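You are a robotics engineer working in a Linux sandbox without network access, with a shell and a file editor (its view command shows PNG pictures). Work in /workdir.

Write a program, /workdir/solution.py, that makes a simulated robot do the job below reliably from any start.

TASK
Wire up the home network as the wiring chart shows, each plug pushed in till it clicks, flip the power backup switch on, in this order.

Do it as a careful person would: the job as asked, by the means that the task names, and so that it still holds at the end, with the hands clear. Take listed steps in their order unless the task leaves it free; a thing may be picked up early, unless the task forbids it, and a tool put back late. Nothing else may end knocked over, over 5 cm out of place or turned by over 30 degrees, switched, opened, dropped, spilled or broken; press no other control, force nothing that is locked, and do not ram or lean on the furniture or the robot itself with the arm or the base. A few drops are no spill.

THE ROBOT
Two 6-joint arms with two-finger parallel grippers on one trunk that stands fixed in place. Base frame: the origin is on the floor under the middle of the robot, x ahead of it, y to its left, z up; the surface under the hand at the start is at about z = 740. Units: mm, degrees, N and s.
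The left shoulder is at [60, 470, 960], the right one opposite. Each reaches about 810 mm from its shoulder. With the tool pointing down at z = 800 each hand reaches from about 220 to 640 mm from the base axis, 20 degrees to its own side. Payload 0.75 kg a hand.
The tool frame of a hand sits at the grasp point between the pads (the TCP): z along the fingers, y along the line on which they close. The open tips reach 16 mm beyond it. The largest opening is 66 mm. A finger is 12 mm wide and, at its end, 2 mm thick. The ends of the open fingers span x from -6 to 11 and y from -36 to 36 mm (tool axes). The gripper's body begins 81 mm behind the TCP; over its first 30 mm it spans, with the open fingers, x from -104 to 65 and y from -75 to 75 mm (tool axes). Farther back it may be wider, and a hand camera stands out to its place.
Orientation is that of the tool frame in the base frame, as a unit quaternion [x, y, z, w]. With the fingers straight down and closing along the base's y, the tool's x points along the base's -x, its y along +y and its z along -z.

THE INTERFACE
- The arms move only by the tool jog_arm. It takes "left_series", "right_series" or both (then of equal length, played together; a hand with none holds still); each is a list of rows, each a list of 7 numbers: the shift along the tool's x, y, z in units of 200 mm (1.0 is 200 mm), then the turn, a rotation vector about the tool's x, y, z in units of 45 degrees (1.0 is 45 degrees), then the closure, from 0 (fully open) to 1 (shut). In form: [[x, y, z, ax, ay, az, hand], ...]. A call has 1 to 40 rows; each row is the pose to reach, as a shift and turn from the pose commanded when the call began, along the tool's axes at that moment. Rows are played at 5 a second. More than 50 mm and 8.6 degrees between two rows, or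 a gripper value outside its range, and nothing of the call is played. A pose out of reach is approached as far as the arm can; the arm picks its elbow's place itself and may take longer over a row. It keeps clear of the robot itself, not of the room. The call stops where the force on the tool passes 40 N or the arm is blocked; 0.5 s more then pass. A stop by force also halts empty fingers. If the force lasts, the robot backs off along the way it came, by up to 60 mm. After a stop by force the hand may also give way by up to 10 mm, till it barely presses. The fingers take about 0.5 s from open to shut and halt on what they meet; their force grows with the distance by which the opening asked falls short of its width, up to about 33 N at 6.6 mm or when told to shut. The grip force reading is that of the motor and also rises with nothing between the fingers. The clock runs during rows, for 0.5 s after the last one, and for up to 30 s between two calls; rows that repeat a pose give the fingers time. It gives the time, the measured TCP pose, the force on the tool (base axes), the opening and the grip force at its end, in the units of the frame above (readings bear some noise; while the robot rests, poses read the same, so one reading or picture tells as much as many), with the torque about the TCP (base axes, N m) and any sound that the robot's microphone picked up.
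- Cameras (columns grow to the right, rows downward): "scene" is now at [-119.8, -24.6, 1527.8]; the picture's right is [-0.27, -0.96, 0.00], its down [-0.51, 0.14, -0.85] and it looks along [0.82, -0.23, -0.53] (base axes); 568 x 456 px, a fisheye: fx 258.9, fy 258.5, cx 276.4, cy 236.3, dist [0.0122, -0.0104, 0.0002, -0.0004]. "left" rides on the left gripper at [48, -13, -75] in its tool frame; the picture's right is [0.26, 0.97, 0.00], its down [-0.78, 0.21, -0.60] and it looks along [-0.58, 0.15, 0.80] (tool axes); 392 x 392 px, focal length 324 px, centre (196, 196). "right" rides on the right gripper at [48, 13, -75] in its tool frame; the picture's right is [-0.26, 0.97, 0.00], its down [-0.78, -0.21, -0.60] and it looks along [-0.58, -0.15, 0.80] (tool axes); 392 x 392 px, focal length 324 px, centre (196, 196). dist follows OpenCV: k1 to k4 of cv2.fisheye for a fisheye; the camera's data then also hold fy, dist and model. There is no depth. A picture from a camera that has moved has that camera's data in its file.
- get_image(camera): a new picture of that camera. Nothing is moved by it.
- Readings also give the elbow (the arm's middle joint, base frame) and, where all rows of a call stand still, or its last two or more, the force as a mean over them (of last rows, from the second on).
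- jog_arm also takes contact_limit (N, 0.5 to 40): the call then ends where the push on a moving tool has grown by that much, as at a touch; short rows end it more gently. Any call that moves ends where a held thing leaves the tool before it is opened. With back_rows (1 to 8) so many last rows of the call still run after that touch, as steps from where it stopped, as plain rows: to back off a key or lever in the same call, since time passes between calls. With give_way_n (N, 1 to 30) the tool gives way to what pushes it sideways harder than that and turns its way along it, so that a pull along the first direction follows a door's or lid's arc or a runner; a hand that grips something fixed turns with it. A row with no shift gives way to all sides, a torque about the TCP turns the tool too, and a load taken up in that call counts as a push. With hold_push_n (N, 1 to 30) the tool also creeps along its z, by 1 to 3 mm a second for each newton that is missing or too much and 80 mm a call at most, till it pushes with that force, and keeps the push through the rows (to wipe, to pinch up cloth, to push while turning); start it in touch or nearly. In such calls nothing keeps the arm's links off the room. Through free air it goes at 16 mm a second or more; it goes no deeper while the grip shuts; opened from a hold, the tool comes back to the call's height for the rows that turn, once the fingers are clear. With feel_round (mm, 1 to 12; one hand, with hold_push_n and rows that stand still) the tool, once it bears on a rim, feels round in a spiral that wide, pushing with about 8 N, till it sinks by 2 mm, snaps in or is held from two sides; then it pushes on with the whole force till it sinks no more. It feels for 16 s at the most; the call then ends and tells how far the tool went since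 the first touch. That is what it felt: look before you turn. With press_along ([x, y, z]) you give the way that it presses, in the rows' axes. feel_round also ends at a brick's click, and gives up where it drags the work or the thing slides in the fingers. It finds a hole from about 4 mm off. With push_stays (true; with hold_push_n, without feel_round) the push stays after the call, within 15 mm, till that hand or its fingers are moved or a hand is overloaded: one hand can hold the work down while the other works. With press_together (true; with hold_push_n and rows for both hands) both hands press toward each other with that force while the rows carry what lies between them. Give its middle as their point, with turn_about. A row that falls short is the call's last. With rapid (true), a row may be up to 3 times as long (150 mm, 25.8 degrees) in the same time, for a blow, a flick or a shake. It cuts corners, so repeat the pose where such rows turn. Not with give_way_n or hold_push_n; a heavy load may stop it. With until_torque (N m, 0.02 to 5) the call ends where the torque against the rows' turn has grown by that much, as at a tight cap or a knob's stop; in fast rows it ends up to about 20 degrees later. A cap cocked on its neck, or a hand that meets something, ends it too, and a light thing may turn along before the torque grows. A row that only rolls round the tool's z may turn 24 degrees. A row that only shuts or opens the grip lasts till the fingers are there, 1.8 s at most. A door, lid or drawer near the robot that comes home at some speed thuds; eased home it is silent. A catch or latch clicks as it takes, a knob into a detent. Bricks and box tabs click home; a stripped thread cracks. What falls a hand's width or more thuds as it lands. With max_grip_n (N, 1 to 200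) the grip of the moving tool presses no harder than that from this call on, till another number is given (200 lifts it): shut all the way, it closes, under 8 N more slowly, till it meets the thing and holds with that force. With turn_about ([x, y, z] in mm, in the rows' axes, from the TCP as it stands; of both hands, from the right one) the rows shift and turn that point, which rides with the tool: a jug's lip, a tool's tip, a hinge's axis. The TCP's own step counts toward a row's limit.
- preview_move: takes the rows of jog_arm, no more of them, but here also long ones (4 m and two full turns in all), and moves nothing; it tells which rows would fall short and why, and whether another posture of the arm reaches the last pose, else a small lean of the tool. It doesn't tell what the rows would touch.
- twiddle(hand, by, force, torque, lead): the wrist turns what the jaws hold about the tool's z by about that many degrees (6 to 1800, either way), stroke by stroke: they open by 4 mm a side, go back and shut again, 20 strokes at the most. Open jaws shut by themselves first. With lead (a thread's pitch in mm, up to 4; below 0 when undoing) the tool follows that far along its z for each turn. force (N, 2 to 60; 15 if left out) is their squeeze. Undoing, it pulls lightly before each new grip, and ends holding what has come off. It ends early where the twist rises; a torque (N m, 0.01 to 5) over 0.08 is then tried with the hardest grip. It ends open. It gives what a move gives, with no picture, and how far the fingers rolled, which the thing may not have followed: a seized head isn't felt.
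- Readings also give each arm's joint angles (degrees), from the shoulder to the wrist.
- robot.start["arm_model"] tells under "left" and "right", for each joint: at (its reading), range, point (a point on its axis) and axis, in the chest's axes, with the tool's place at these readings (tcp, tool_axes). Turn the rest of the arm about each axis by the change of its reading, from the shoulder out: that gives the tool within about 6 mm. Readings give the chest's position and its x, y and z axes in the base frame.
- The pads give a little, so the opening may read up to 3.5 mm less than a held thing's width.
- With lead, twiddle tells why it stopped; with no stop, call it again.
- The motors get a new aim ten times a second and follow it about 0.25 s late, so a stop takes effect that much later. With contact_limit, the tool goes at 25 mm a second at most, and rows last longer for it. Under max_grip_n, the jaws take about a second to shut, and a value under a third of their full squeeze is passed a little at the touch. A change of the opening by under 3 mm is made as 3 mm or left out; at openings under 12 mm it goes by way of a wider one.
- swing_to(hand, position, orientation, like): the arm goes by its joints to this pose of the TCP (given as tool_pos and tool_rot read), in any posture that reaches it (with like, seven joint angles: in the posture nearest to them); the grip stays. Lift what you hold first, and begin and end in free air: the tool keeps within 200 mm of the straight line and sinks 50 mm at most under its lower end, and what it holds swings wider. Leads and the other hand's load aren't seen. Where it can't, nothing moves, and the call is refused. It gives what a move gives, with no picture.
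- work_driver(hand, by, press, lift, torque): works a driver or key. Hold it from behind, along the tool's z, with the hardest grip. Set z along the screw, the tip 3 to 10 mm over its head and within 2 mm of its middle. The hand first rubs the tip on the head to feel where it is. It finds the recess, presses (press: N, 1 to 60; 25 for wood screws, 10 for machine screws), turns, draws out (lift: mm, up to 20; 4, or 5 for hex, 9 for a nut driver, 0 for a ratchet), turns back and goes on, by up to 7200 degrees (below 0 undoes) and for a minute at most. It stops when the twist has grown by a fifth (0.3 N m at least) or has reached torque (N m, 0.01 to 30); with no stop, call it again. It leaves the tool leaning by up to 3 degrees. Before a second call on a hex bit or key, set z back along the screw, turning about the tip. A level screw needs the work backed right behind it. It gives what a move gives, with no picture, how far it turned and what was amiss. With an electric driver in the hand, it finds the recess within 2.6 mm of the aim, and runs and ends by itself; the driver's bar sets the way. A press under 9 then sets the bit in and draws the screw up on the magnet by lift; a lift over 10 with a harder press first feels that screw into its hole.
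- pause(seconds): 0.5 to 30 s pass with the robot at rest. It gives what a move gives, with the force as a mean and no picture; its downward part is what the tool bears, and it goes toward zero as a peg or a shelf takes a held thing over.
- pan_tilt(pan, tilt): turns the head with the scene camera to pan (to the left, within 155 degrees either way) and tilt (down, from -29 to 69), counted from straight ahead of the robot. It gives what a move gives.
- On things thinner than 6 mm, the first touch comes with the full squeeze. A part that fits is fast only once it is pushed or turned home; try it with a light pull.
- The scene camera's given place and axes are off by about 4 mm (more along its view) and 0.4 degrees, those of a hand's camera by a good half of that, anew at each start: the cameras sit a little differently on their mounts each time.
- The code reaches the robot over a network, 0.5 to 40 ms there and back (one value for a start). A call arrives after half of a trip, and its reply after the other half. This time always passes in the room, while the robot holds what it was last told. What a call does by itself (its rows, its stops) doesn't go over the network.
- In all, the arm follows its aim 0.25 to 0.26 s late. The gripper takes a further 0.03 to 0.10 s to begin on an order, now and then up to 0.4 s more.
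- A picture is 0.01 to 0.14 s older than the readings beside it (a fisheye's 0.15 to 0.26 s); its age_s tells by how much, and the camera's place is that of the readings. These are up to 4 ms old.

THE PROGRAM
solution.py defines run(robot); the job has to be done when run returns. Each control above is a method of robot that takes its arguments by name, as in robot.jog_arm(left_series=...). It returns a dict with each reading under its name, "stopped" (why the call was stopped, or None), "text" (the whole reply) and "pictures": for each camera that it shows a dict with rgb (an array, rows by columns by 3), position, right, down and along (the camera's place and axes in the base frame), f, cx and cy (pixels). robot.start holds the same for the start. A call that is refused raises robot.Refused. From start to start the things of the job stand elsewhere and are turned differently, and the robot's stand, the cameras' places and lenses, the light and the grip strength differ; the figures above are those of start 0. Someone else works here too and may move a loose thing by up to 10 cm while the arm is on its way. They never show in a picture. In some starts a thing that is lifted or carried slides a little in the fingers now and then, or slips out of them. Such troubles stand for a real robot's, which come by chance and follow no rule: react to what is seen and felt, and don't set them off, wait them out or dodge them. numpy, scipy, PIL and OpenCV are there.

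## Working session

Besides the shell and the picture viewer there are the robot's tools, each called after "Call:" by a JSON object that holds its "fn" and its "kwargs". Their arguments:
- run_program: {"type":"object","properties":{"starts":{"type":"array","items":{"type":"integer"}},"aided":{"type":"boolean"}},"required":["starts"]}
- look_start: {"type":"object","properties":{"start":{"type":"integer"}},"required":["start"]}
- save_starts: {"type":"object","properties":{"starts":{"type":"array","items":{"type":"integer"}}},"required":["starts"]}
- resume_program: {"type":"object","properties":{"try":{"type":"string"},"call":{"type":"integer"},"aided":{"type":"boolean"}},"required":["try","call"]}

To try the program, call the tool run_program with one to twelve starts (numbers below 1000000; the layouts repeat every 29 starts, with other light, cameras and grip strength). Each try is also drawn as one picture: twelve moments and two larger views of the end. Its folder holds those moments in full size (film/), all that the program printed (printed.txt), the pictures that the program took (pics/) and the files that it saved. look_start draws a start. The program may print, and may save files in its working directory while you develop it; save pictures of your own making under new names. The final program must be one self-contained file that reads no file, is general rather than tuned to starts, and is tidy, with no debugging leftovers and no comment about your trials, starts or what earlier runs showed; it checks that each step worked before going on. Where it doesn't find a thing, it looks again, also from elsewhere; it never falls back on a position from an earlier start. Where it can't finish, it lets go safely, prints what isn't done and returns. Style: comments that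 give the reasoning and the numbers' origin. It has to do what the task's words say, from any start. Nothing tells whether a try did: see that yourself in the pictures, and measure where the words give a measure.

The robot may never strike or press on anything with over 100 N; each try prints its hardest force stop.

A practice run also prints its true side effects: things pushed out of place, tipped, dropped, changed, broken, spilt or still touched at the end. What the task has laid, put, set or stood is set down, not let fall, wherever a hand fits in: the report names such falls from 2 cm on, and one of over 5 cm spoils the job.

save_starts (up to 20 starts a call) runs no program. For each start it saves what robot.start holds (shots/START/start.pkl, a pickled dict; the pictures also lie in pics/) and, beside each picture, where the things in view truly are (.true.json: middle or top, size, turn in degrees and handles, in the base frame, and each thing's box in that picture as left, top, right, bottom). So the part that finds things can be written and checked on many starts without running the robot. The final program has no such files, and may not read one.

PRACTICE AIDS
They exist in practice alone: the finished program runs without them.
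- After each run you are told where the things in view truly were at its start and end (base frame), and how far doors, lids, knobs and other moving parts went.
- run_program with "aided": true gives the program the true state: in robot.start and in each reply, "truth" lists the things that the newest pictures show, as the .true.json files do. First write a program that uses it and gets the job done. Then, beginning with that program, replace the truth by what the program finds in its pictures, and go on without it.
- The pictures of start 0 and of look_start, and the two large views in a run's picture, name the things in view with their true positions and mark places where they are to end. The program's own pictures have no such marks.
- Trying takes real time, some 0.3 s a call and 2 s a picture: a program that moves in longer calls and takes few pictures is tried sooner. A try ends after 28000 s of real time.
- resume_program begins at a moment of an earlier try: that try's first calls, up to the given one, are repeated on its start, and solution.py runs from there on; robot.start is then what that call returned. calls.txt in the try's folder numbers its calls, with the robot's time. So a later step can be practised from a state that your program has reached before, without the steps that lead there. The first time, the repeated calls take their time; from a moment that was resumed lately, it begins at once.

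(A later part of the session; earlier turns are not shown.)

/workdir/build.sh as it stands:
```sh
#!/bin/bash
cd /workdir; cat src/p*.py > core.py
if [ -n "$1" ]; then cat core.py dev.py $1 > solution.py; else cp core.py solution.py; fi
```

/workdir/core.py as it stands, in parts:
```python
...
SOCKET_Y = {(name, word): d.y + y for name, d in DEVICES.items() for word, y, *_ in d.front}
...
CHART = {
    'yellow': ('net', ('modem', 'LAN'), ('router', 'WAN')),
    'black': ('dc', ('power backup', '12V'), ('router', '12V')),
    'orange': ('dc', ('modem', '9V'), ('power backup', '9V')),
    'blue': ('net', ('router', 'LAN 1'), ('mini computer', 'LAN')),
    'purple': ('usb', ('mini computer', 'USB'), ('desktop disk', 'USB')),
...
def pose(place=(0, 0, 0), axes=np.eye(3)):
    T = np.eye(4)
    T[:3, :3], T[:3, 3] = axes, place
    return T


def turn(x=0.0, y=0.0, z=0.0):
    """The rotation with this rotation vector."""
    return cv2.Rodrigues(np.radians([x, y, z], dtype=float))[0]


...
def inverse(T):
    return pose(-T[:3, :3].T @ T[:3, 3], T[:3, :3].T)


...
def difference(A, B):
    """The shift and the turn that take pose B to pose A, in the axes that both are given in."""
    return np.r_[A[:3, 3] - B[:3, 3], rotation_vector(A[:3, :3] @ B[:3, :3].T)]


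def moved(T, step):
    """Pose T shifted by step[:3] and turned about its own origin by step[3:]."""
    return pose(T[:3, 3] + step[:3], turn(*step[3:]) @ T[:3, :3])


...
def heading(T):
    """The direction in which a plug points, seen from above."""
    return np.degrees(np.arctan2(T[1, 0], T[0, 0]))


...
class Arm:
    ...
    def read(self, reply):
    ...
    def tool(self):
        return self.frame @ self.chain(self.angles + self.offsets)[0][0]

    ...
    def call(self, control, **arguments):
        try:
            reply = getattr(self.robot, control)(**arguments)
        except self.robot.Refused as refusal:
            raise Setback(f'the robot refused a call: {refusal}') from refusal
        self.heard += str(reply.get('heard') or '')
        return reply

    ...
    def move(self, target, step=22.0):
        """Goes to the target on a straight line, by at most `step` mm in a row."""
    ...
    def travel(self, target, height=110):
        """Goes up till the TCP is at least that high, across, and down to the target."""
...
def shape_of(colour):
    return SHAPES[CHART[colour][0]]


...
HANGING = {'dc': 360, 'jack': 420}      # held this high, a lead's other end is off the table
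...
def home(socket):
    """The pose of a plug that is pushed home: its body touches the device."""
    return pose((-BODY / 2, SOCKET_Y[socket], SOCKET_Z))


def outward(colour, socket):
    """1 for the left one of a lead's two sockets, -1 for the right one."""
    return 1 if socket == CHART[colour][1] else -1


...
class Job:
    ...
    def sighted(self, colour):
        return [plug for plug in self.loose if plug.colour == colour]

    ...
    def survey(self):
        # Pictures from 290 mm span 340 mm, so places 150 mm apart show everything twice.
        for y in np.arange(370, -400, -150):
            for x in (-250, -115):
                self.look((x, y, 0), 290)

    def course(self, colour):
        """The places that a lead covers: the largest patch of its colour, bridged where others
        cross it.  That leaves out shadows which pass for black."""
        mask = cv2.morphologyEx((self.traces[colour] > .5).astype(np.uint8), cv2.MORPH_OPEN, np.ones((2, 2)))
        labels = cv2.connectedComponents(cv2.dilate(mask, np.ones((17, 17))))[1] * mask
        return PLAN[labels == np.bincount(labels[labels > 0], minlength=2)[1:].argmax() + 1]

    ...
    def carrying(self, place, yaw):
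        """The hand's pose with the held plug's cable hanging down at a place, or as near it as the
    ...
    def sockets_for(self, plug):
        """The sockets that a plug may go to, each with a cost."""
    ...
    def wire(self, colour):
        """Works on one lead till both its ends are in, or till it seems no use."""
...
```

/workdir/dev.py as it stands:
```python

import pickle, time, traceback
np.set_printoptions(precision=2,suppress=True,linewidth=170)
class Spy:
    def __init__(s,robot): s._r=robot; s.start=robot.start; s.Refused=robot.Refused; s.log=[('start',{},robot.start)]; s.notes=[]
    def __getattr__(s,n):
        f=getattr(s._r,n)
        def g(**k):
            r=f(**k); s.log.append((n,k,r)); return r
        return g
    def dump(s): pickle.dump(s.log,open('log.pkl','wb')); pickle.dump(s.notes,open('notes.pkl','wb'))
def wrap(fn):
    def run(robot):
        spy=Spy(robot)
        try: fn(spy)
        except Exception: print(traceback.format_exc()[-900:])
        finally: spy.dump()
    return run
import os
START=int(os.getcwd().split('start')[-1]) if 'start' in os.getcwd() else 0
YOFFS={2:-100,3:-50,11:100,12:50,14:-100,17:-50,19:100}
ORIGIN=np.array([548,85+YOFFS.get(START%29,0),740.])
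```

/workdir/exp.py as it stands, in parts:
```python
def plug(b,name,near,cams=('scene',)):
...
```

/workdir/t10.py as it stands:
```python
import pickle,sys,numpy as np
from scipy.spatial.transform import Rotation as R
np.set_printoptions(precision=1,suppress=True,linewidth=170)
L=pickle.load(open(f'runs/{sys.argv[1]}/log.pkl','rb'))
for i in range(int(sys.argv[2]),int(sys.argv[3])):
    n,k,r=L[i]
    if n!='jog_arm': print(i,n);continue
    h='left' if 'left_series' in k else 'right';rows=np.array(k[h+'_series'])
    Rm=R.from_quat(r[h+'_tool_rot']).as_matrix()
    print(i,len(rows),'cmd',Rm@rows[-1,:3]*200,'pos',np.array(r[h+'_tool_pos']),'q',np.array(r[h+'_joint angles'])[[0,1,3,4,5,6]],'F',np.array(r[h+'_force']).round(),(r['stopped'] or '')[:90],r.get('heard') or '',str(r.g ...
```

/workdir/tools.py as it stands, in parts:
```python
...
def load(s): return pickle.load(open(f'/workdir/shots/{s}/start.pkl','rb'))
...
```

```bash
cd /workdir && python t10.py 030_start3 678 692 | cut -c1-170; python t10.py 030_start19 706 726 | cut -c1-170; python - <<'EOF'
import pickle,numpy as np
log=pickle.load(open('runs/030_start2/log.pkl','rb'));O=np.array([548,-15,740.])
print(log[0][2]['arm_model']['left']['range'],log[0][2]['arm_model']['right']['range'])
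last=None
for i,(n,k,r) in enumerate(log):
    if r.get('heard'): print(i,r['heard'],end='; ')
    for t in r.get('truth',[]) or []:
        c=t['centre']-O
        if t['name']=='blue network plug' and abs(c[1]+131)<8 and c[0]>-40 and c[2]>30 and (last is None or (c!=last).any()): print('\n',i,n,k.get('camera'),c,t['tilt'],end=' ');last=c
EOF
grep -A4 "TAKE blue" runs/030_start2/trace.txt | cut -c1-150
```

```text
678 3 cmd [ 0.1 -0.5 -5.8] pos [481.4 -72.7 768.7] q [ 49.4  51.4  67.8 -23.6  50.3  77.2] F [-4. -3.  9.]   
679 3 cmd [0. 0. 0.] pos [481.4 -73.1 766.2] q [ 49.5  51.7  67.8 -23.8  50.3  77.4] F [-2.  1. 10.]   
680 6 cmd [-22.4  13.   25.5] pos [458.6 -71.  766.7] q [ 51.6  49.5  72.2 -25.1  49.5  81. ] F [ 7.  7. -1.]   
681 6 cmd [ 0.9  1.2 47. ] pos [453.4 -72.5 802.8] q [ 51.9  45.3  72.5 -23.3  53.9  78.4] F [ 1.  0. -5.]   
682 2 cmd [-0.  -0.   7.3] pos [453.  -72.8 810.5] q [ 51.9  44.5  72.4 -23.   54.8  78. ] F [-0.  1. -5.]   
683 20 cmd [-226.2  -34.4  304.5] pos [ 352.4  -78.  1183.3] q [ 68.1  13.3  59.4 -38.7  86.   63.2] F [ 2.  1. -4.]   
684 19 cmd [-21.4 -34.3  -6.9] pos [ 313.5  -76.8 1182. ] q [ 54.8  10.1  56.6   5.7  89.4 -13.5] F [-6. -6. -7.]   
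685 pause
686 26 cmd [ 122.   401.9 -131.5] pos [376.9 172.6 824.3] q [  62.3   57.    63.8  111.6    5.6 -115.1] F [-1. -4.  6.]   
687 31 cmd [-77.2 -65.7  88.3] pos [386.3  42.2 822.1] q [  60.3   57.4   42.9  171.1  -72.2 -117.8] F [ -7. -12.   0.]   
706 3 cmd [0. 0. 0.] pos [396.6  74.9 761. ] q [ 56.5  39.1  98.2 -45.5  26.2  68.9] F [-1.  0.  2.]   
707 6 cmd [ 1.6 -4.5 63.6] pos [396.7  76.5 803.2] q [ 56.6  33.6  98.3 -39.3  30.8  62.1] F [ 3. -3. -4.]   
708 2 cmd [0.1 0.3 8.2] pos [396.7  76.1 813.4] q [ 56.6  32.3  98.4 -38.3  31.5  61.1] F [ 4. -4. -4.]   
709 19 cmd [-157.7  -11.9  313.2] pos [ 352.4   76.4 1177.8] q [ 70.9  13.7  63.4 -47.9  85.1  62.8] F [-3.  9. -6.]   
710 18 cmd [-1.8 34.8  7.1] pos [ 318.8   87.5 1169.7] q [ 55.2   7.   63.5   1.6  84.8 -18.5] F [-6.  6. -6.]   
711 pause
712 27 cmd [  35.3 -458.3  -78.8] pos [ 361.  -210.8  812.7] q [  64.3   65.    52.2  109.8    7.2 -121.3] F [-1.  4.  6.]   
713 40 cmd [ 23.5 204.4  23.1] pos [ 364.7 -192.5  800.4] q [  65.2   62.6   56.9  120.7    0.4 -126.6] F [-0. -5. -9.]   row 14 (row 14: joint 6 at its end (1 is at the 
714 3 cmd [17.7 -2.6  5.8] pos [ 364.6 -192.7  801.1] q [  65.2   62.5   56.9  122.5    0.5 -127.8] F [ 0. -1. -5.]   row 1 (row 1: joint 6 at its end (1 is at the should
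715 25 cmd [ -2.1  -2.  -47.2] pos [ 368.5 -199.8  787.3] q [  65.1   66.3   53.2  167.4    2.5 -173.2] F [-0. -3.  1.]   
716 7 cmd [ 0.9 -3.  52.8] pos [ 367.2 -196.6  806.2] q [  65.2   62.9   55.9  170.8    1.3 -176.6] F [  3. -11.  -7.]   
717 32 cmd [-193.8   18.6   82.8] pos [407.5   3.1 830.5] q [ 63.4  58.8  43.3 149.  -81.9 -79.2] F [-6. 13.  1.]   
718 5 cmd [  4.5   2.1 -46.4] pos [412.    6.  785.4] q [ 62.9  63.2  43.4 148.6 -78.4 -77.5] F [-5.  8.  2.]   
719 5 cmd [ -3.2  -2.2 -16.7] pos [412.6   5.3 770.6] q [ 63.   64.5  43.6 148.2 -76.6 -76.5] F [-0.  3.  3.]   
720 5 cmd [-0.8 -1.6 -4.9] pos [411.3   3.5 765.3] q [ 63.2  65.3  43.2 147.7 -76.3 -76.4] F [-7. 13.  4.]   
721 3 cmd [0. 0. 0.] pos [411.2   2.9 764.4] q [ 63.3  65.6  42.8 147.7 -76.4 -76.7] F [-5. 13.  2.]   
722 7 cmd [-7.9 -1.7 67.6] pos [401.8   5.2 808.1] q [ 64.   59.7  46.1 148.1 -79.5 -77.4] F [  7. -14.  -4.]   
723 5 cmd [ 0.4 -0.8 49.4] pos [400.2   6.7 854.5] q [ 64.   56.4  43.4 148.8 -85.3 -79.9] F [ 1.  1. -4.]   
[[-175.0, 175.0], [-104.0, 70.0], [0.0, 0.0], [2.0, 178.0], [-175.0, 175.0], [-105.0, 126.0], [-175.0, 175.0]] [[-175.0, 175.0], [-104.0, 70.0], [0.0, 0.0], [2.0, 178.0], [-175.0, 175.0], [-105.0, 126.0], [-175.0, 175.0]]
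123 snap; 184 snap; 242 snap; 320 snap; 375 snap; 500 snap; 555 snap; 
 590 jog_arm None [ -39. -131.   38.] 94 
 591 jog_arm None [ -36. -131.   37.] 94 
 592 jog_arm None [ -33. -130.   38.] 94 
 593 jog_arm None [ -30. -131.   38.] 94 
 594 jog_arm None [ -28. -131.   37.] 94 
 595 jog_arm None [ -27. -131.   38.] 94 
 596 jog_arm None [ -26. -131.   38.] 94 
 597 jog_arm None [ -24. -131.   37.] 94 
 601 jog_arm None [ -23. -131.   38.] 95 
 603 jog_arm None [ -19. -132.   38.] 95 
 605 jog_arm None [ -19. -131.   38.] 95 
 609 jog_arm None [ -18. -131.   38.] 95 
 610 jog_arm None [ -17. -132.   39.] 93 612 snap; 
 612 jog_arm None [ -13. -132.   40.] 91 
 615 jog_arm None [ -13. -131.   40.] 91 663 snap; 716 snap; 
 735 jog_arm None [ -13. -131.   39.] 93 
 737 jog_arm None [ -13. -132.   38.] 96 
 738 jog_arm None [ -13. -132.   37.] 97 
 739 jog_arm None [ -14. -135.   38.] 96 
 740 jog_arm None [ -14. -135.   37.] 97 
 741 jog_arm None [ -15. -135.   37.] 99 
 742 jog_arm None [ -15. -135.   36.] 100 
 744 jog_arm None [ -15. -135.   37.] 97 
 745 jog_arm None [ -16. -134.   39.] 93 
 746 jog_arm None [ -16. -134.   40.] 90 783 snap; 861 snap; 898 click; [509] TAKE blue [-120. -231.] yaw 0 cost 0.2 x0.0 right p38 -22 room [14 14] cov 0 end 1
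[516]   lies [ 0  1 -2] err [-1.1 -0.3  1.7  1. ] (('router', 'LAN 1'), 30)
[529]   held w13.3 d [ 0.2 -0.3  0.3 -1.4 -0.6] err [-0.7 -0.4  1.1  2. ]
[557]   push home [0. 0.] [0.  0.2] x -0.1 F18 tilt0
[566] TAKE blue [-130. -220.] yaw -64 cost 0.0 x0.0 right p22 -131 room [14 14] cov 0 end 2
[573]   lies [-65   1  -2] err [-0.6 -0.8  2.   0. ] (('mini computer', 'LAN'), 30)
[586]   held w13.3 d [ 0.4 -0.2  0.5 -1.  -1.4] err [-0.8 -0.5  2.   4. ]
[614]   push home [0. 0.] [-0.1 -1.1] x -0.8 F21 tilt3
[620] TAKE purple [ -52. -320.] yaw 16 cost 0.0 x0.0 right p26 -175 room [14 14] cov 0 end 1Traceback (most recent call last):
  File "/workdir/t10.py", line 6, in <module>
    n,k,r=L[i]
          ~^^^
IndexError: list index out of range
Traceback (most recent call last):
  File "/workdir/t10.py", line 6, in <module>
    n,k,r=L[i]
          ~^^^
IndexError: list index out of range
```

```bash
cd /workdir && cat > j4.py <<'EOF'
# lay experiment
Base=Job
class Job(Base):
    def shot(s,tag):
        r=s.robot.get_image(camera='scene');cv2.imwrite(f'lay_{tag}.png',r['pictures']['scene']['rgb'][...,::-1])
        P=(s.active.tool@s.held[1])[:3,3]
        T=[t['centre']-ORIGIN for t in r['truth'] if t['name'].startswith(s.held[0]) and t['name'].endswith('plug')]
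        T=[c.round().astype(int).tolist() for c in T if np.linalg.norm(c-P)>30]
        print(tag,P.round(),T,file=s.out,flush=True)
    def trial(s,name,socket,xt,lt,xl,over,yaw,zl=75,film=False,step=22):
        arm,(colour,held,*_)=s.active,s.held;side=outward(colour,socket);y=SOCKET_Y[socket];H=HANGING[CHART[colour][0]]
        arm.move(pose((-60,0,50))@arm.tool)
        hi=s.carrying((xt,y-lt*side,H),70*side);arm.move(hi);arm.call('pause',seconds=3)
        lo=s.carrying((xl,y+over*side,zl),yaw*side)
        if film:
            s.shot(name+'_0')
            for k in (1,2,3):
                arm.move(moved(hi,difference(lo,hi)*k/4),step);s.shot(f'{name}_{k}')
        arm.move(lo,step);s.shot(name+'_4')
        arm.travel(pose((-shape_of(colour).nose-42,0,0))@home(socket)@inverse(held),90)
        arm.move(pose((-shape_of(colour).nose-6,0,0))@home(socket)@inverse(held),6);s.shot(name+'_5')
    def wire_all(s):
        s.out=open('trace.txt','w');s.survey();s.wire('yellow');s.wire(COL)
    def lift_out(s,h):
        arm,(colour,held,_,socket,origin)=s.active,s.held
        arm.travel(s.carrying((-240,origin[1,3],HANGING[CHART[colour][0]]),0),70)
        arm.move(s.carrying((-240,origin[1,3]+50,200),0))
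        for name,a in TRIALS:
            try: s.trial(name,*a)
            except Setback as e: print(name,e,file=s.out)
        raise RuntimeError('end')
COL='orange';K=('modem','9V')
TRIALS=[(f'A{i}',(K,-255,260,-180,50,70,75,i<3)) for i in range(6)]
TRIALS+=[(f'B{i}',(K,-255,330,-170,-60,60,75,i<1)) for i in range(6)]
run=wrap(run)
EOF
./build.sh j4.py
```

```text
(no output)
```

Call:
{"fn": "run_program", "kwargs": {"starts": [19], "aided": true}}

```text
start 19: the program ran to its end; ended at 624 s after 375 calls; force stops 0; side effects: net orange lead b is still touched; picture: runs/031_start19/film.png
truly, at the start (base frame, mm): yellow network lead middle [354.0, 322.0, 743.0]; yellow network plug middle [489.0, 319.0, 746.0], turned -105.0 degrees; yellow network plug middle [473.0, 259.0, 746.0], turned -105.0 degrees; orange power lead middle [370.0, 131.0, 743.0]; orange power plug middle [465.0, 161.0, 746.0], turned -54.0 degrees; black power lead middle [429.0, 503.0, 743.0]; black power plug middle [508.0, 564.0, 746.0], turned -70.0 degrees; black power plug middle [529.0, 505.0, 746.0], turned -70.0 degrees; blue network lead middle [367.0, -15.0, 743.0]; blue network plug middle [476.0, 2.0, 746.0], turned -98.0 degrees; blue network plug middle [468.0, -60.0, 746.0], turned -98.0 degrees; purple usb lead middle [278.0, -166.0, 743.0]; purple usb plug middle [377.0, -121.0, 745.0], turned -82.0 degrees; purple usb plug middle [386.0, -183.0, 745.0], turned -82.0 degrees; green audio lead middle [291.0, 68.0, 744.0]; green audio plug middle [389.0, 139.0, 746.0], turned -68.0 degrees
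truly, at the end (base frame, mm): yellow network lead middle [426.0, 348.0, 759.0]; yellow network plug middle [535.0, 207.0, 780.0], turned -91.0 degrees; orange power lead middle [395.0, 351.0, 752.0]; orange power plug middle [260.0, 260.0, 746.0], turned 125.0 degrees; orange power plug middle [517.0, 441.0, 777.0], turned -90.0 degrees; black power lead middle [429.0, 503.0, 743.0]; blue network lead middle [367.0, -15.0, 743.0]; purple usb lead middle [278.0, -166.0, 743.0]; purple usb plug middle [377.0, -121.0, 745.0], turned -82.0 degrees; purple usb plug middle [386.0, -183.0, 745.0], turned -82.0 degrees; green audio lead middle [297.0, 127.0, 743.0]; memory module middle [400.0, -515.0, 769.0], turned -90.0 degrees; memory module middle [444.0, -515.0, 769.0], turned -90.0 degrees; network card middle [484.0, -512.0, 778.0], turned -90.0 degrees; blue tape gun middle [412.0, 714.0, 769.0], turned 10.0 degrees; graphics card middle [540.0, -514.0, 782.0], turned -90.0 degrees
truly, parts that move: power backup switch turns from -11 (shut) to 11 (open) degrees: -11 at the start, -11 to -11 on the way, -11 at the end
Traceback (most recent call last):
  File "solution.py", line 2148, in run
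    try: fn(spy)
         ~~^^^^^
  File "solution.py", line 2122, in run
    job.wire_all()
    ~~~~~~~~~~~~^^
  File "solution.py", line 2178, in wire_all
    s.out=open('trace.txt','w');s.survey();s.wire('yellow');s.wire(COL)
                                                            ~~~~~~^^^^^
  File "solution.py", line 2008, in wire
    mishaps += not self.handle(plug, socket, grasp)
                   ~~~~~~~~~~~^^^^^^^^^^^^^^^^^^^^^
  File "solution.py", line 1943, in handle
    places.insert(0, self.lift_out(grasp.socket is None))
                     ~~~~~~~~~~~~~^^^^^^^^^^^^^^^^^^^^^^
  File "solution.py", line 2186, in lift_out
    raise RuntimeError('end')
RuntimeError: end
```

```bash
cd /workdir && cat runs/031_start19/trace.txt | awk '{printf "%s | ", $0; if (NR%3==0) print ""}'; cat > t35.py <<'EOF'
import cv2,glob,sys,numpy as np
d=sys.argv[1];n=int(sys.argv[2]);x0,x1,y0,y1=map(int,sys.argv[3].split(','));fs=[f for p in sys.argv[4:] for f in sorted(glob.glob(f'runs/{d}/lay_{p}.png'))]
T=[]
for f in fs:
    im=cv2.resize(cv2.imread(f)[y0:y1,x0:x1],None,fx=1.6,fy=1.6,interpolation=cv2.INTER_CUBIC);cv2.putText(im,f.split('lay_')[1][:-4],(3,14),0,.5,(255,255,255));T.append(im)
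T+=[T[0]*0]*(-len(T)%n)
cv2.imwrite('v/a.png',np.vstack([np.hstack(T[i:i+n]) for i in range(0,len(T),n)]))
EOF
python t35.py 031_start19 6 130,320,190,330 'A[012]_*' 'B0_*' 'A[345]_5' 'B[1-5]_5'
```

```text
A0_0 [-228.   71.  357.] [[-245, 19, 74]] | A0_1 [-210.  148.  290.] [[-265, 51, 23]] | A0_2 [-190.  226.  216.] [[-267, 61, 15]] | 
A0_3 [-171.  304.  146.] [[-281, 91, 6]] | A0_4 [-154.  379.   75.] [[-294, 135, 7]] | A0_5 [-32. 254.  39.] [[-337, 174, 6]] | 
A1_0 [-229.   70.  355.] [[-313, 1, 82]] | A1_1 [-208.  150.  292.] [[-235, 57, 24]] | A1_2 [-189.  225.  217.] [[-241, 72, 20]] | 
A1_3 [-172.  302.  147.] [[-259, 85, 6]] | A1_4 [-155.  380.   74.] [[-277, 124, 7]] | A1_5 [-31. 254.  37.] [[-318, 155, 6]] | 
A2_0 [-230.   67.  353.] [[-313, 8, 74]] | A2_1 [-207.  148.  290.] [[-240, 69, 23]] | A2_2 [-194.  226.  217.] [[-229, 73, 21]] | 
A2_3 [-170.  304.  146.] [[-265, 84, 7]] | A2_4 [-154.  382.   74.] [[-277, 125, 6]] | A2_5 [-33. 256.  38.] [[-316, 153, 6]] | 
A3_4 [-153.  376.   73.] [[-280, 121, 6]] | A3_5 [-31. 256.  37.] [[-316, 149, 6]] | A4_4 [-154.  375.   71.] [[-282, 118, 6]] | 
A4_5 [-32. 255.  38.] [[-315, 145, 6]] | A5_4 [-155.  376.   71.] [[-379, 179, -17]] | A5_5 [-33. 255.  38.] [[-364, 216, 3]] | 
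B0_0 [-232.    2.  354.] [[-323, -88, 77]] | B0_1 [-202.   63.  289.] [[-250, -20, 23]] | B0_2 [-180.  134.  218.] [[-262, -15, 15]] | 
B0_3 [-154.  200.  145.] [[-275, -17, 12]] | B0_4 [-130.  263.   76.] [[-278, -3, 10]] | B0_5 [-32. 256.  38.] [[-289, 73, 6]] | 
B1_4 [-126.  260.   77.] [[-262, -13, 10]] | B1_5 [-32. 255.  38.] [[-278, 60, 6]] | B2_4 [-130.  262.   74.] [[-258, -16, 10]] | 
B2_5 [-32. 255.  38.] [[-277, 57, 6]] | B3_4 [-132.  260.   71.] [[-264, -17, 10]] | B3_5 [-33. 255.  38.] [[-278, 59, 6]] | 
B4_4 [-131.  258.   76.] [[-259, -19, 10]] | B4_5 [-29. 255.  40.] [[-278, 63, 6]] | B5_4 [-129.  262.   73.] [[-284, 9, 6]] | 
B5_5 [-31. 256.  39.] [[-288, 75, 6]] | 
```

View /workdir/v/a.png

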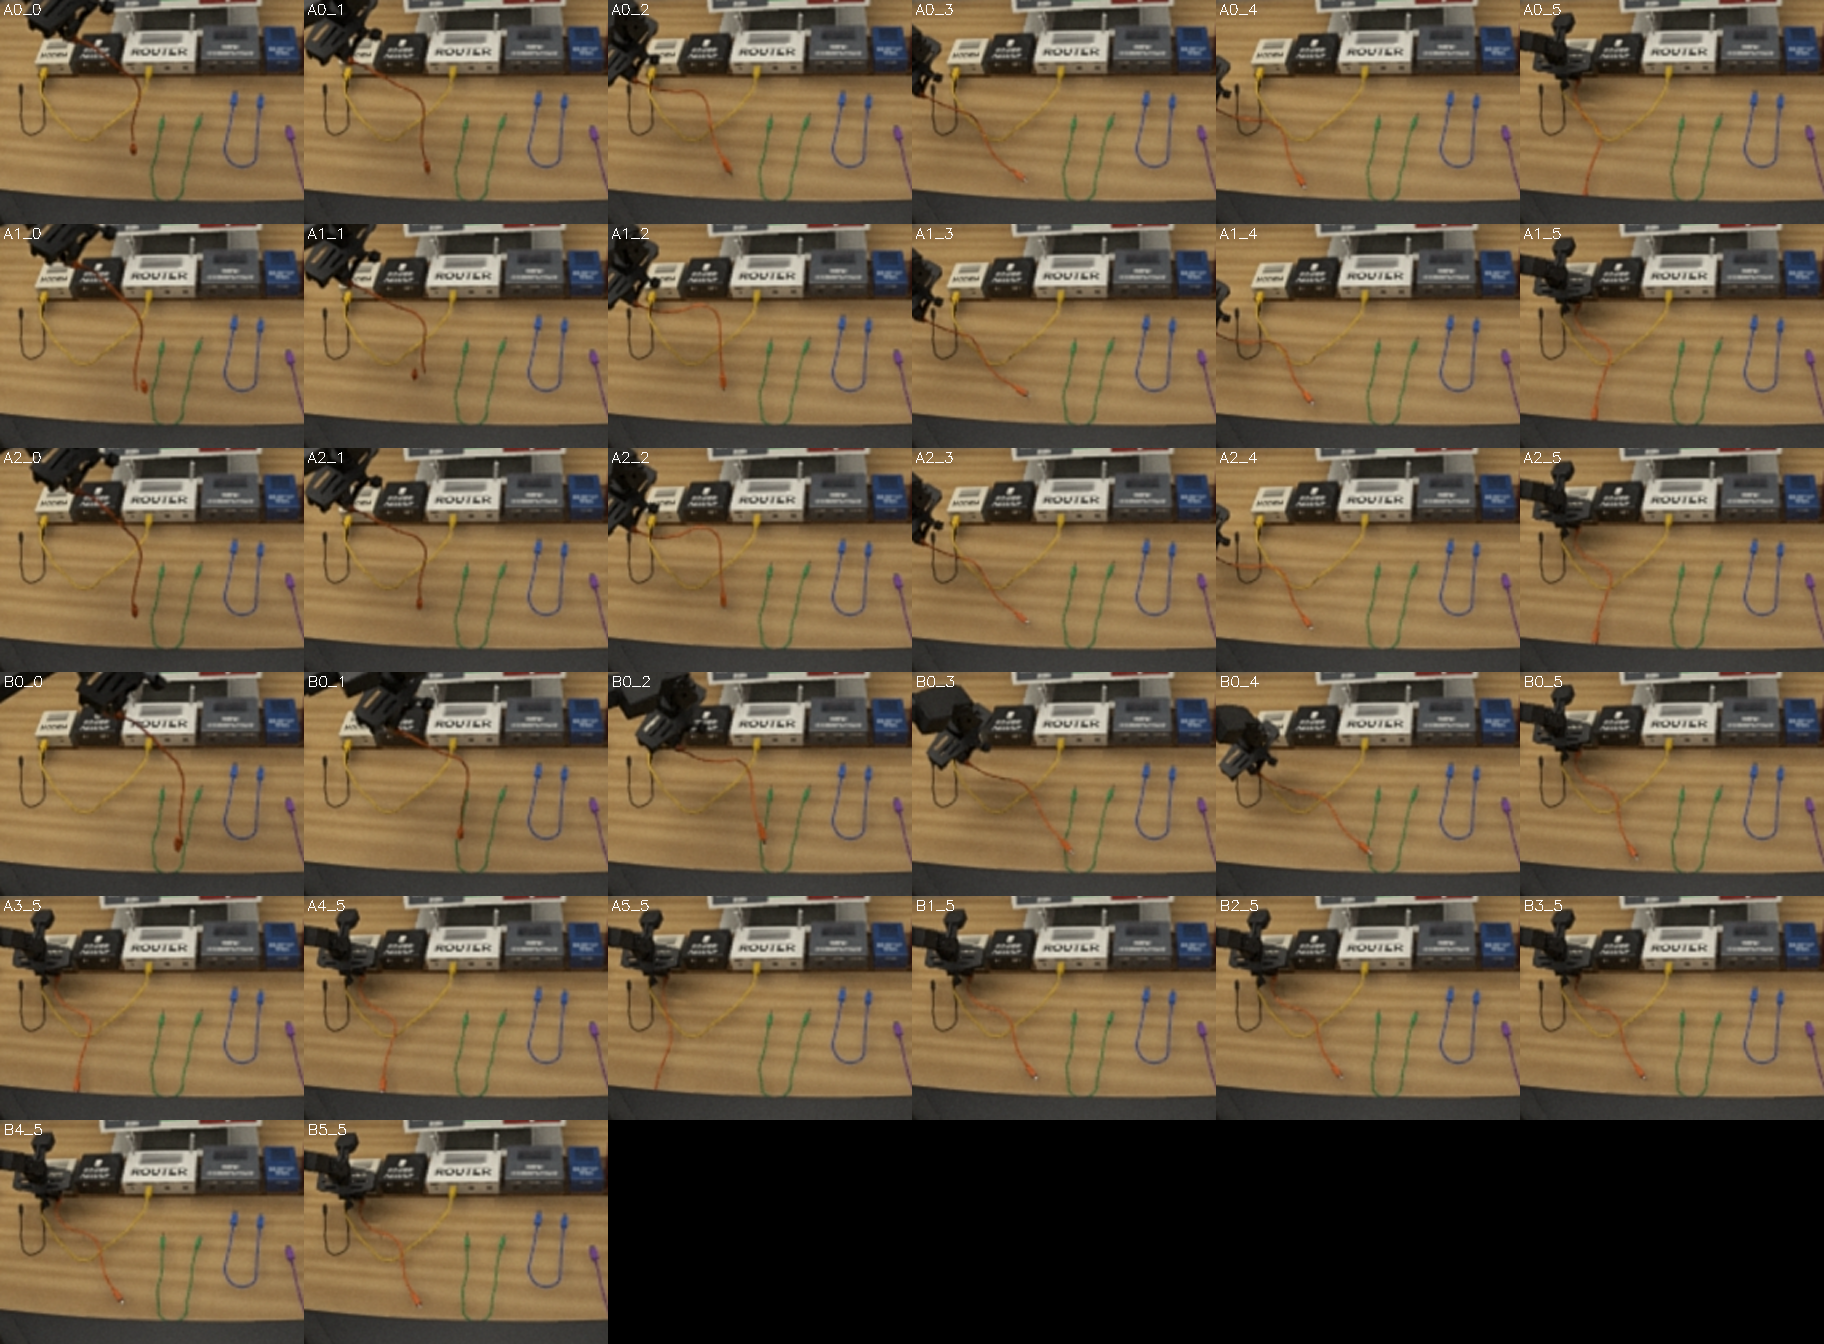

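```bash
cd /workdir && python - <<'EOF'
s=open('j4.py').read()
s=s[:s.index("COL='orange'")]
s=s.replace("arm.move(lo,step);s.shot(name+'_4')","arm.move(lo,step)").replace("s.shot(name+'_5')","s.shot(name)")
s=s.replace("s.survey();s.wire('yellow');s.wire(COL)","s.survey()\n        for c in PRE: s.wire(c)\n        s.wire(COL)")
s=s.replace("""    def lift_out(s,h):
""","""    def sockets_for(s,plug):
        if plug.colour!=COL: return Base.sockets_for(s,plug)
        rest=[o.pose[:2,3] for o in s.sighted(COL) if o is not plug] or s.course(COL)
        left=(plug.pose[:2,3]-np.mean(rest,0))@turn(z=heading(plug.pose))[:2,1]>0
        return [(CHART[COL][1],0 if left==(START<29) else 20)]
    def lift_out(s,h):
        if s.held[0]!=COL: return Base.lift_out(s,h)
        print('took',s.held.origin[:2,3].round(),s.active.hand,file=s.out)
""").replace("raise RuntimeError('end')","raise SystemError").replace("def wire_all(s):","def wire_all(s):\n        try: s.wire_some()\n        except SystemError: s.out.close();s.withdraw=lambda:0\n    def wire_some(s):")
s+='''if START%29==19:
    COL='orange';PRE=['yellow','black'];L,R=CHART[COL][1:]
    V=dict(B=(L,-255,330,-170,-60,60),C=(L,-285,280,-170,-60,60),D=(L,-225,300,-150,-40,60),E=(R,-255,215,-170,-60,60),F=(R,-255,215,-170,0,60),G=(R,-290,215,-150,-40,45))
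else:
    COL='green';PRE=['orange','blue','purple'];L,R=CHART[COL][1:]
    V=dict(H=(R,-255,312,-170,-60,60),I=(R,-255,312,-170,0,60),J=(R,-255,212,-170,-60,60),K=(R,-255,212,-170,20,60),L=(L,-255,181,-170,-60,60),M=(L,-255,181,-170,20,60),N=(L,-290,181,-150,0,45))
TRIALS=[(f'{k}{i}',v) for i in range(3) for k,v in V.items()]
run=wrap(run)
'''
open('j4.py','w').write(s)
EOF
./build.sh j4.py
```

```text
(no output)
```

Call:
{"fn": "run_program", "kwargs": {"starts": [19,48,9,38], "aided": true}}

```text
start 19: the program ran to its end; ended at 981 s after 539 calls; force stops 2, the hardest at 50 N; side effects: net orange lead a is still touched; picture: runs/032_start19/film.png
truly, at the start (base frame, mm): yellow network lead middle [354.0, 322.0, 743.0]; yellow network plug middle [489.0, 319.0, 746.0], turned -105.0 degrees; yellow network plug middle [473.0, 259.0, 746.0], turned -105.0 degrees; orange power lead middle [370.0, 131.0, 743.0]; orange power plug middle [465.0, 161.0, 746.0], turned -54.0 degrees; black power lead middle [429.0, 503.0, 743.0]; black power plug middle [508.0, 564.0, 746.0], turned -70.0 degrees; black power plug middle [529.0, 505.0, 746.0], turned -70.0 degrees; blue network lead middle [367.0, -15.0, 743.0]; blue network plug middle [476.0, 2.0, 746.0], turned -98.0 degrees; blue network plug middle [468.0, -60.0, 746.0], turned -98.0 degrees; purple usb lead middle [278.0, -166.0, 743.0]; purple usb plug middle [377.0, -121.0, 745.0], turned -82.0 degrees; purple usb plug middle [386.0, -183.0, 745.0], turned -82.0 degrees; green audio lead middle [291.0, 68.0, 744.0]; green audio plug middle [389.0, 139.0, 746.0], turned -68.0 degrees
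truly, at the end (base frame, mm): yellow network lead middle [427.0, 349.0, 757.0]; yellow network plug middle [535.0, 489.0, 780.0], turned -90.0 degrees; orange power lead middle [387.0, 443.0, 747.0]; orange power plug middle [515.0, 370.0, 773.0], turned -90.0 degrees; orange power plug middle [234.0, 476.0, 746.0], turned 85.0 degrees; black power lead middle [458.0, 309.0, 763.0]; black power plug middle [534.0, 320.0, 780.0], turned -90.0 degrees; blue network lead middle [367.0, -15.0, 743.0]; purple usb lead middle [278.0, -166.0, 743.0]; purple usb plug middle [377.0, -121.0, 745.0], turned -82.0 degrees; green audio lead middle [288.0, 87.0, 743.0]; power backup switch middle [606.0, 345.0, 811.0], turned to -11.0 degrees (shut -11.0, open 11.0); memory module middle [400.0, -515.0, 769.0], turned -90.0 degrees; memory module middle [444.0, -515.0, 769.0], turned -90.0 degrees; network card middle [484.0, -512.0, 778.0], turned -90.0 degrees; graphics card middle [540.0, -514.0, 782.0], turned -90.0 degrees
truly, parts that move: power backup switch turns from -11 (shut) to 11 (open) degrees: -11 at the start, -11 to -11 on the way, -11 at the end
black lead: the fingers closed to 0.0 mm on the cable
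black lead: the fingers closed to 10.4 mm on the cable
Not done: orange lead to modem 9V, orange lead to power backup 9V, blue lead to router LAN 1, blue lead to mini computer LAN, purple lead to mini computer USB, purple lead to desktop disk USB, green lead to mini computer AUDIO, green lead to desk speaker IN, power backup switch

start 48: the program ran to its end; ended at 894 s after 495 calls; force stops 0; side effects: net orange lead b is still touched; picture: runs/032_start48/film.png
truly, at the start (base frame, mm): yellow network lead middle [354.0, 322.0, 743.0]; yellow network plug middle [489.0, 319.0, 746.0], turned -105.0 degrees; yellow network plug middle [473.0, 259.0, 746.0], turned -105.0 degrees; orange power lead middle [370.0, 131.0, 743.0]; orange power plug middle [428.0, 211.0, 746.0], turned -54.0 degrees; black power lead middle [429.0, 503.0, 743.0]; black power plug middle [508.0, 564.0, 746.0], turned -70.0 degrees; black power plug middle [529.0, 505.0, 746.0], turned -70.0 degrees; blue network lead middle [367.0, -15.0, 743.0]; blue network plug middle [476.0, 2.0, 746.0], turned -98.0 degrees; blue network plug middle [468.0, -60.0, 746.0], turned -98.0 degrees; purple usb lead middle [278.0, -166.0, 743.0]; purple usb plug middle [377.0, -121.0, 745.0], turned -82.0 degrees; purple usb plug middle [386.0, -183.0, 745.0], turned -82.0 degrees; green audio lead middle [291.0, 68.0, 744.0]; green audio plug middle [389.0, 139.0, 746.0], turned -68.0 degrees
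truly, at the end (base frame, mm): yellow network lead middle [426.0, 349.0, 760.0]; yellow network plug middle [535.0, 208.0, 780.0], turned -92.0 degrees; orange power lead middle [391.0, 411.0, 752.0]; orange power plug middle [386.0, 545.0, 746.0], turned -15.0 degrees; orange power plug middle [515.0, 370.0, 775.0], turned -90.0 degrees; black power lead middle [458.0, 311.0, 762.0]; black power plug middle [534.0, 251.0, 780.0], turned -91.0 degrees; black power plug middle [534.0, 320.0, 779.0], turned -90.0 degrees; blue network lead middle [367.0, -15.0, 743.0]; purple usb lead middle [278.0, -166.0, 743.0]; purple usb plug middle [377.0, -121.0, 745.0], turned -82.0 degrees; green audio lead middle [297.0, 130.0, 743.0]; power backup switch middle [606.0, 345.0, 811.0], turned to -11.0 degrees (shut -11.0, open 11.0); memory module middle [400.0, -515.0, 769.0], turned -90.0 degrees; memory module middle [444.0, -515.0, 769.0], turned -90.0 degrees; network card middle [484.0, -512.0, 778.0], turned -90.0 degrees
truly, parts that move: power backup switch turns from -11 (shut) to 11 (open) degrees: -11 at the start, -11 to -11 on the way, -11 at the end
black lead: the fingers closed to 0.0 mm on the cable
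Not done: orange lead to modem 9V, orange lead to power backup 9V, blue lead to router LAN 1, blue lead to mini computer LAN, purple lead to mini computer USB, purple lead to desktop disk USB, green lead to mini computer AUDIO, green lead to desk speaker IN, power backup switch

start 9: the program ran to its end; ended at 1418 s after 806 calls; force stops 0; side effects: net green lead a is still touched; picture: runs/032_start9/film.png
truly, at the start (base frame, mm): yellow network lead middle [306.0, 147.0, 743.0]; yellow network plug middle [420.0, 219.0, 746.0], turned -71.0 degrees; yellow network plug middle [440.0, 160.0, 746.0], turned -71.0 degrees; orange power lead middle [406.0, 29.0, 743.0]; orange power plug middle [474.0, 100.0, 746.0], turned -62.0 degrees; orange power plug middle [503.0, 46.0, 746.0], turned -62.0 degrees; black power lead middle [433.0, 486.0, 743.0]; blue network lead middle [324.0, -141.0, 743.0]; blue network plug middle [434.0, -138.0, 746.0], turned -105.0 degrees; blue network plug middle [418.0, -198.0, 746.0], turned -106.0 degrees; purple usb lead middle [377.0, -228.0, 743.0]; green audio lead middle [388.0, -100.0, 746.0]; green audio plug middle [474.0, -21.0, 745.0], turned -56.0 degrees; green audio plug middle [509.0, -72.0, 745.0], turned -56.0 degrees; power backup switch middle [606.0, 245.0, 811.0], turned to -11.0 degrees (shut -11.0, open 11.0)
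truly, at the end (base frame, mm): yellow network lead middle [292.0, 105.0, 743.0]; yellow network plug middle [383.0, 203.0, 746.0], turned -57.0 degrees; orange power lead middle [451.0, 312.0, 765.0]; black power lead middle [433.0, 486.0, 743.0]; blue network lead middle [433.0, 9.0, 761.0]; blue network plug middle [535.0, 63.0, 780.0], turned -90.0 degrees; purple usb lead middle [434.0, -152.0, 761.0]; purple usb plug middle [533.0, -90.0, 780.0], turned -90.0 degrees; purple usb plug middle [533.0, -215.0, 779.0], turned -90.0 degrees; green audio lead middle [407.0, -192.0, 761.0]; green audio plug middle [514.0, -135.0, 775.0], turned 90.0 degrees; blue tape gun middle [412.0, 614.0, 769.0], turned 10.0 degrees; wiring chart middle [800.0, 52.0, 923.0], turned -91.0 degrees
truly, parts that move: power backup switch turns from -11 (shut) to 11 (open) degrees: -11 at the start, -11 to -11 on the way, -11 at the end
green plug: the fingers closed to 0.0 mm on the plug
Not done: yellow lead to modem LAN, yellow lead to router WAN, black lead to power backup 12V, black lead to router 12V, green lead to mini computer AUDIO, green lead to desk speaker IN, power backup switch

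start 38: the program ran to its end; ended at 1367 s after 767 calls; force stops 0; side effects: net green lead b is still touched; picture: runs/032_start38/film.png
truly, at the start (base frame, mm): yellow network lead middle [306.0, 147.0, 743.0]; yellow network plug middle [420.0, 219.0, 746.0], turned -71.0 degrees; yellow network plug middle [440.0, 160.0, 746.0], turned -71.0 degrees; orange power lead middle [406.0, 29.0, 743.0]; orange power plug middle [474.0, 100.0, 746.0], turned -62.0 degrees; orange power plug middle [503.0, 46.0, 746.0], turned -62.0 degrees; black power lead middle [433.0, 486.0, 743.0]; black power plug middle [498.0, 410.0, 746.0], turned -121.0 degrees; blue network lead middle [324.0, -141.0, 743.0]; blue network plug middle [434.0, -138.0, 746.0], turned -105.0 degrees; blue network plug middle [418.0, -198.0, 746.0], turned -106.0 degrees; purple usb lead middle [377.0, -228.0, 743.0]; purple usb plug middle [485.0, -238.0, 745.0], turned -112.0 degrees; purple usb plug middle [462.0, -296.0, 745.0], turned -112.0 degrees; green audio lead middle [388.0, -100.0, 746.0]; green audio plug middle [474.0, -21.0, 745.0], turned -56.0 degrees
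truly, at the end (base frame, mm): yellow network lead middle [298.0, 251.0, 743.0]; yellow network plug middle [428.0, 219.0, 746.0], turned -121.0 degrees; yellow network plug middle [385.0, 137.0, 746.0], turned -126.0 degrees; orange power lead middle [455.0, 323.0, 764.0]; black power lead middle [433.0, 486.0, 743.0]; blue network lead middle [434.0, 18.0, 759.0]; blue network plug middle [535.0, 63.0, 780.0], turned -90.0 degrees; purple usb lead middle [434.0, -152.0, 761.0]; purple usb plug middle [533.0, -90.0, 780.0], turned -90.0 degrees; purple usb plug middle [533.0, -215.0, 779.0], turned -90.0 degrees; green audio lead middle [342.0, -159.0, 750.0]; green audio plug middle [266.0, -310.0, 745.0], turned -17.0 degrees; green audio plug middle [513.0, -135.0, 774.0], turned 90.0 degrees; blue tape gun middle [412.0, 614.0, 769.0], turned 10.0 degrees; wiring chart middle [800.0, 52.0, 923.0], turned -91.0 degrees
truly, parts that move: power backup switch turns from -11 (shut) to 11 (open) degrees: -11 at the start, -11 to -11 on the way, -11 at the end
Not done: yellow lead to modem LAN, yellow lead to router WAN, black lead to power backup 12V, black lead to router 12V, green lead to mini computer AUDIO, green lead to desk speaker IN, power backup switch
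```

```bash
cd /workdir && for s in 19 48 9 38; do echo $s; sort runs/032_start$s/trace.txt | sed 's/\[-\?[0-9 .-]*\] \[/[/' | awk '{printf "%s | ", $0; if (NR%6==0) print ""}'; echo; done; python t35.py 032_start19 9 130,255,200,330 '*' && cp v/a.png v/a1.png; python t35.py 032_start48 9 130,255,200,330 '*' && python -c "
import cv2,numpy as np
cv2.imwrite('v/a.png',np.vstack([cv2.imread('v/a1.png'),cv2.imread('v/a.png')]))"
```

```text
19
B0 [[-159, 75, 6]] | B1 [[-157, 96, 6]] | B2 [[-135, 93, 6]] | C0 [[-142, 66, 6]] | C1 [[-161, 70, 6]] | C2 [[-159, 66, 6]] | 
D0 [[-144, 71, 6]] | D1 [[-141, 61, 6]] | D2 [[-136, 56, 6]] | E0 [[-332, 258, 6]] | E1 [[-324, 293, 6]] | E2 [[-316, 305, 6]] | 
F0 [[-322, 301, 6]] | F1 [[-322, 299, 6]] | F2 [[-310, 318, 6]] | G0 [[-323, 289, 6]] | G1 [[-325, 291, 6]] | G2 [[-314, 291, 6]] | 
took [-121.   26.] left | 
48
B0 [[-321, 143, 6]] | B1 [[-300, 105, 6]] | B2 [[-302, 101, 6]] | C0 [[-308, 113, 6]] | C1 [[-305, 109, 6]] | C2 [[-313, 128, 6]] | 
D0 [[-309, 115, 6]] | D1 [[-309, 114, 6]] | D2 [[-299, 99, 6]] | E0 [[-110, 351, 6]] | E1 [[-114, 350, 6]] | E2 [[-120, 350, 6]] | 
F0 [[-125, 358, 6]] | F1 [[-160, 363, 6]] | F2 [[-138, 358, 6]] | G0 [[-158, 362, 6]] | G1 [[-169, 360, 6]] | G2 [[-162, 360, 6]] | 
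took [-84. -24.] left | 
9
H0 [[-223, -143, 5]] | H1 [[-230, -140, 5]] | H2 [[-204, -128, 5]] | I0 [[-222, -148, 5]] | I1 [[-223, -158, 5]] | I2 [[-199, -148, 5]] | 
J0 [[-248, -171, 5]] | J1 [[-235, -191, 5]] | J2 [[-226, -188, 5]] | K0 [[-246, -185, 5]] | K1 [[-233, -201, 5]] | K2 [[-229, -203, 5]] | 
L0 [[-276, -393, 5]] | L1 [[-267, -383, 6]] | L2 [[-252, -387, 7]] | M0 [[-246, -386, 7]] | M1 [[-235, -386, 6]] | M2 [[-241, -382, 5]] | 
N0 [[-282, -378, 5]] | N1 [[-263, -383, 7]] | N2 [[-264, -374, 7]] | took [-85. -88.] right | 
38
H0 [[-243, -145, 5]] | H1 [[-252, -98, 5]] | H2 [[-319, -131, 5]] | I0 [[-236, -155, 5]] | I1 [[-260, -109, 5]] | I2 [[-304, -128, 5]] | 
J0 [[-327, -208, 5]] | J1 [[-282, -189, 5]] | J2 [[-277, -189, 5]] | K0 [[-294, -195, 5]] | K1 [[-282, -205, 5]] | K2 [[-278, -203, 5]] | 
L0 [[-241, -407, 5]] | L1 [[-239, -405, 5]] | L2 [[-246, -402, 5]] | M0 [[-242, -394, 5]] | M1 [[-247, -392, 5]] | M2 [[-245, -389, 5]] | 
N0 [[-263, -400, 5]] | N1 [[-282, -394, 5]] | N2 [[-282, -395, 5]] | took [ -57. -138.] right | 
```

View /workdir/v/a.png

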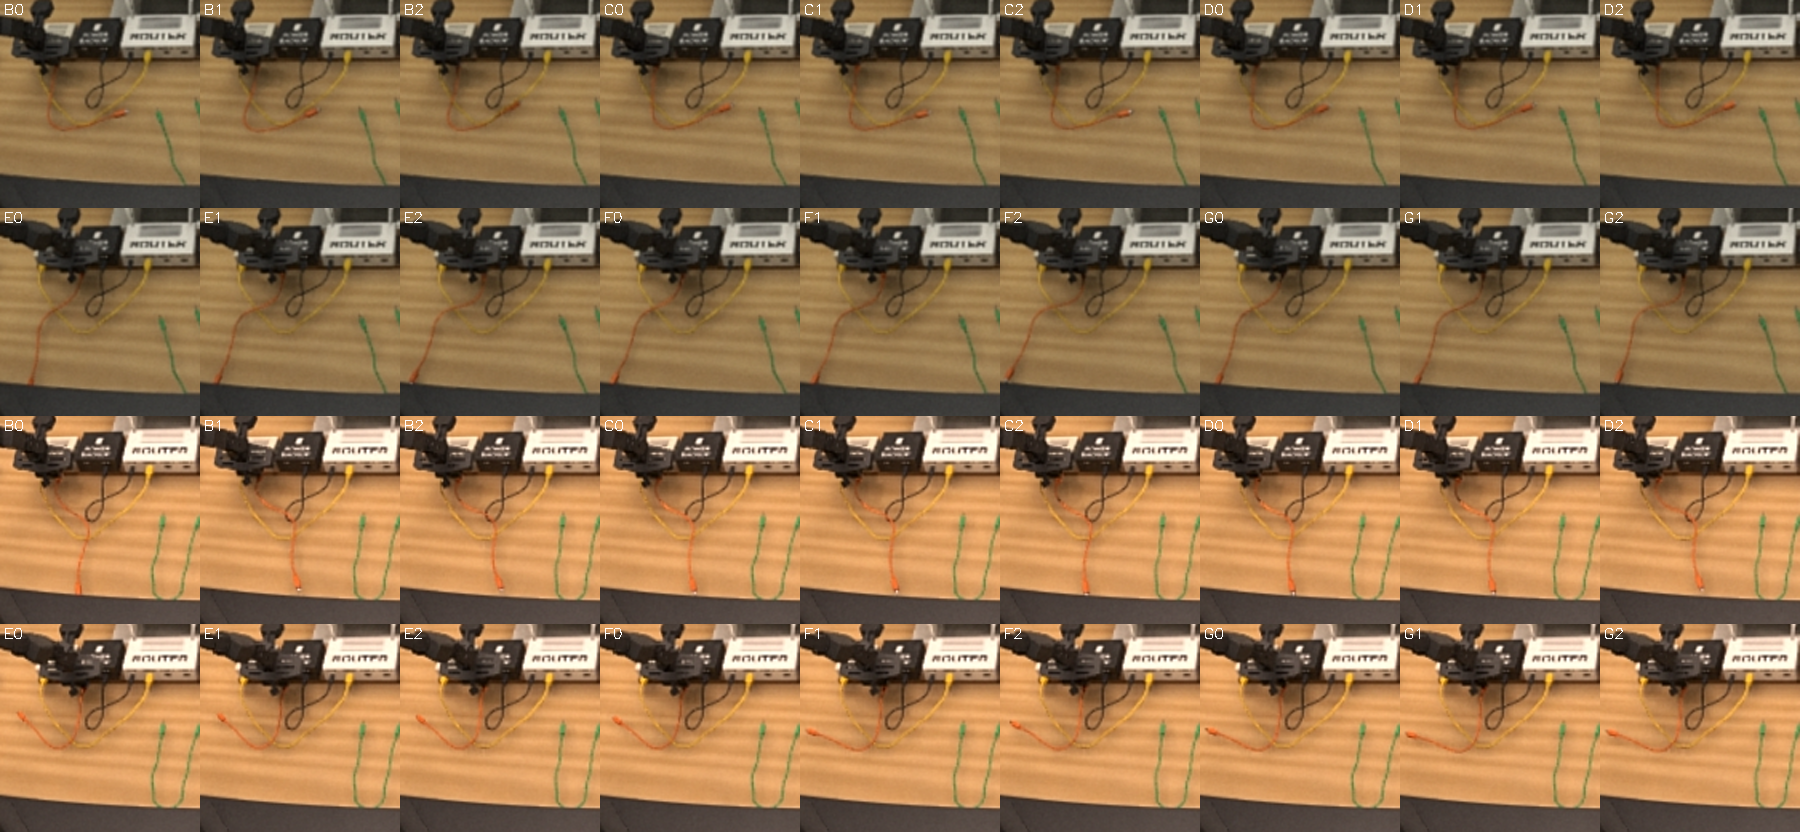

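```bash
cd /workdir && python t35.py 032_start9 11 275,390,200,325 '*' && cp v/a.png v/a1.png; python t35.py 032_start38 11 275,390,200,325 '*' && python -c "
import cv2,numpy as np
cv2.imwrite('v/a.png',np.vstack([cv2.imread('v/a1.png'),cv2.imread('v/a.png')]))"
```

```text
(no output)
```

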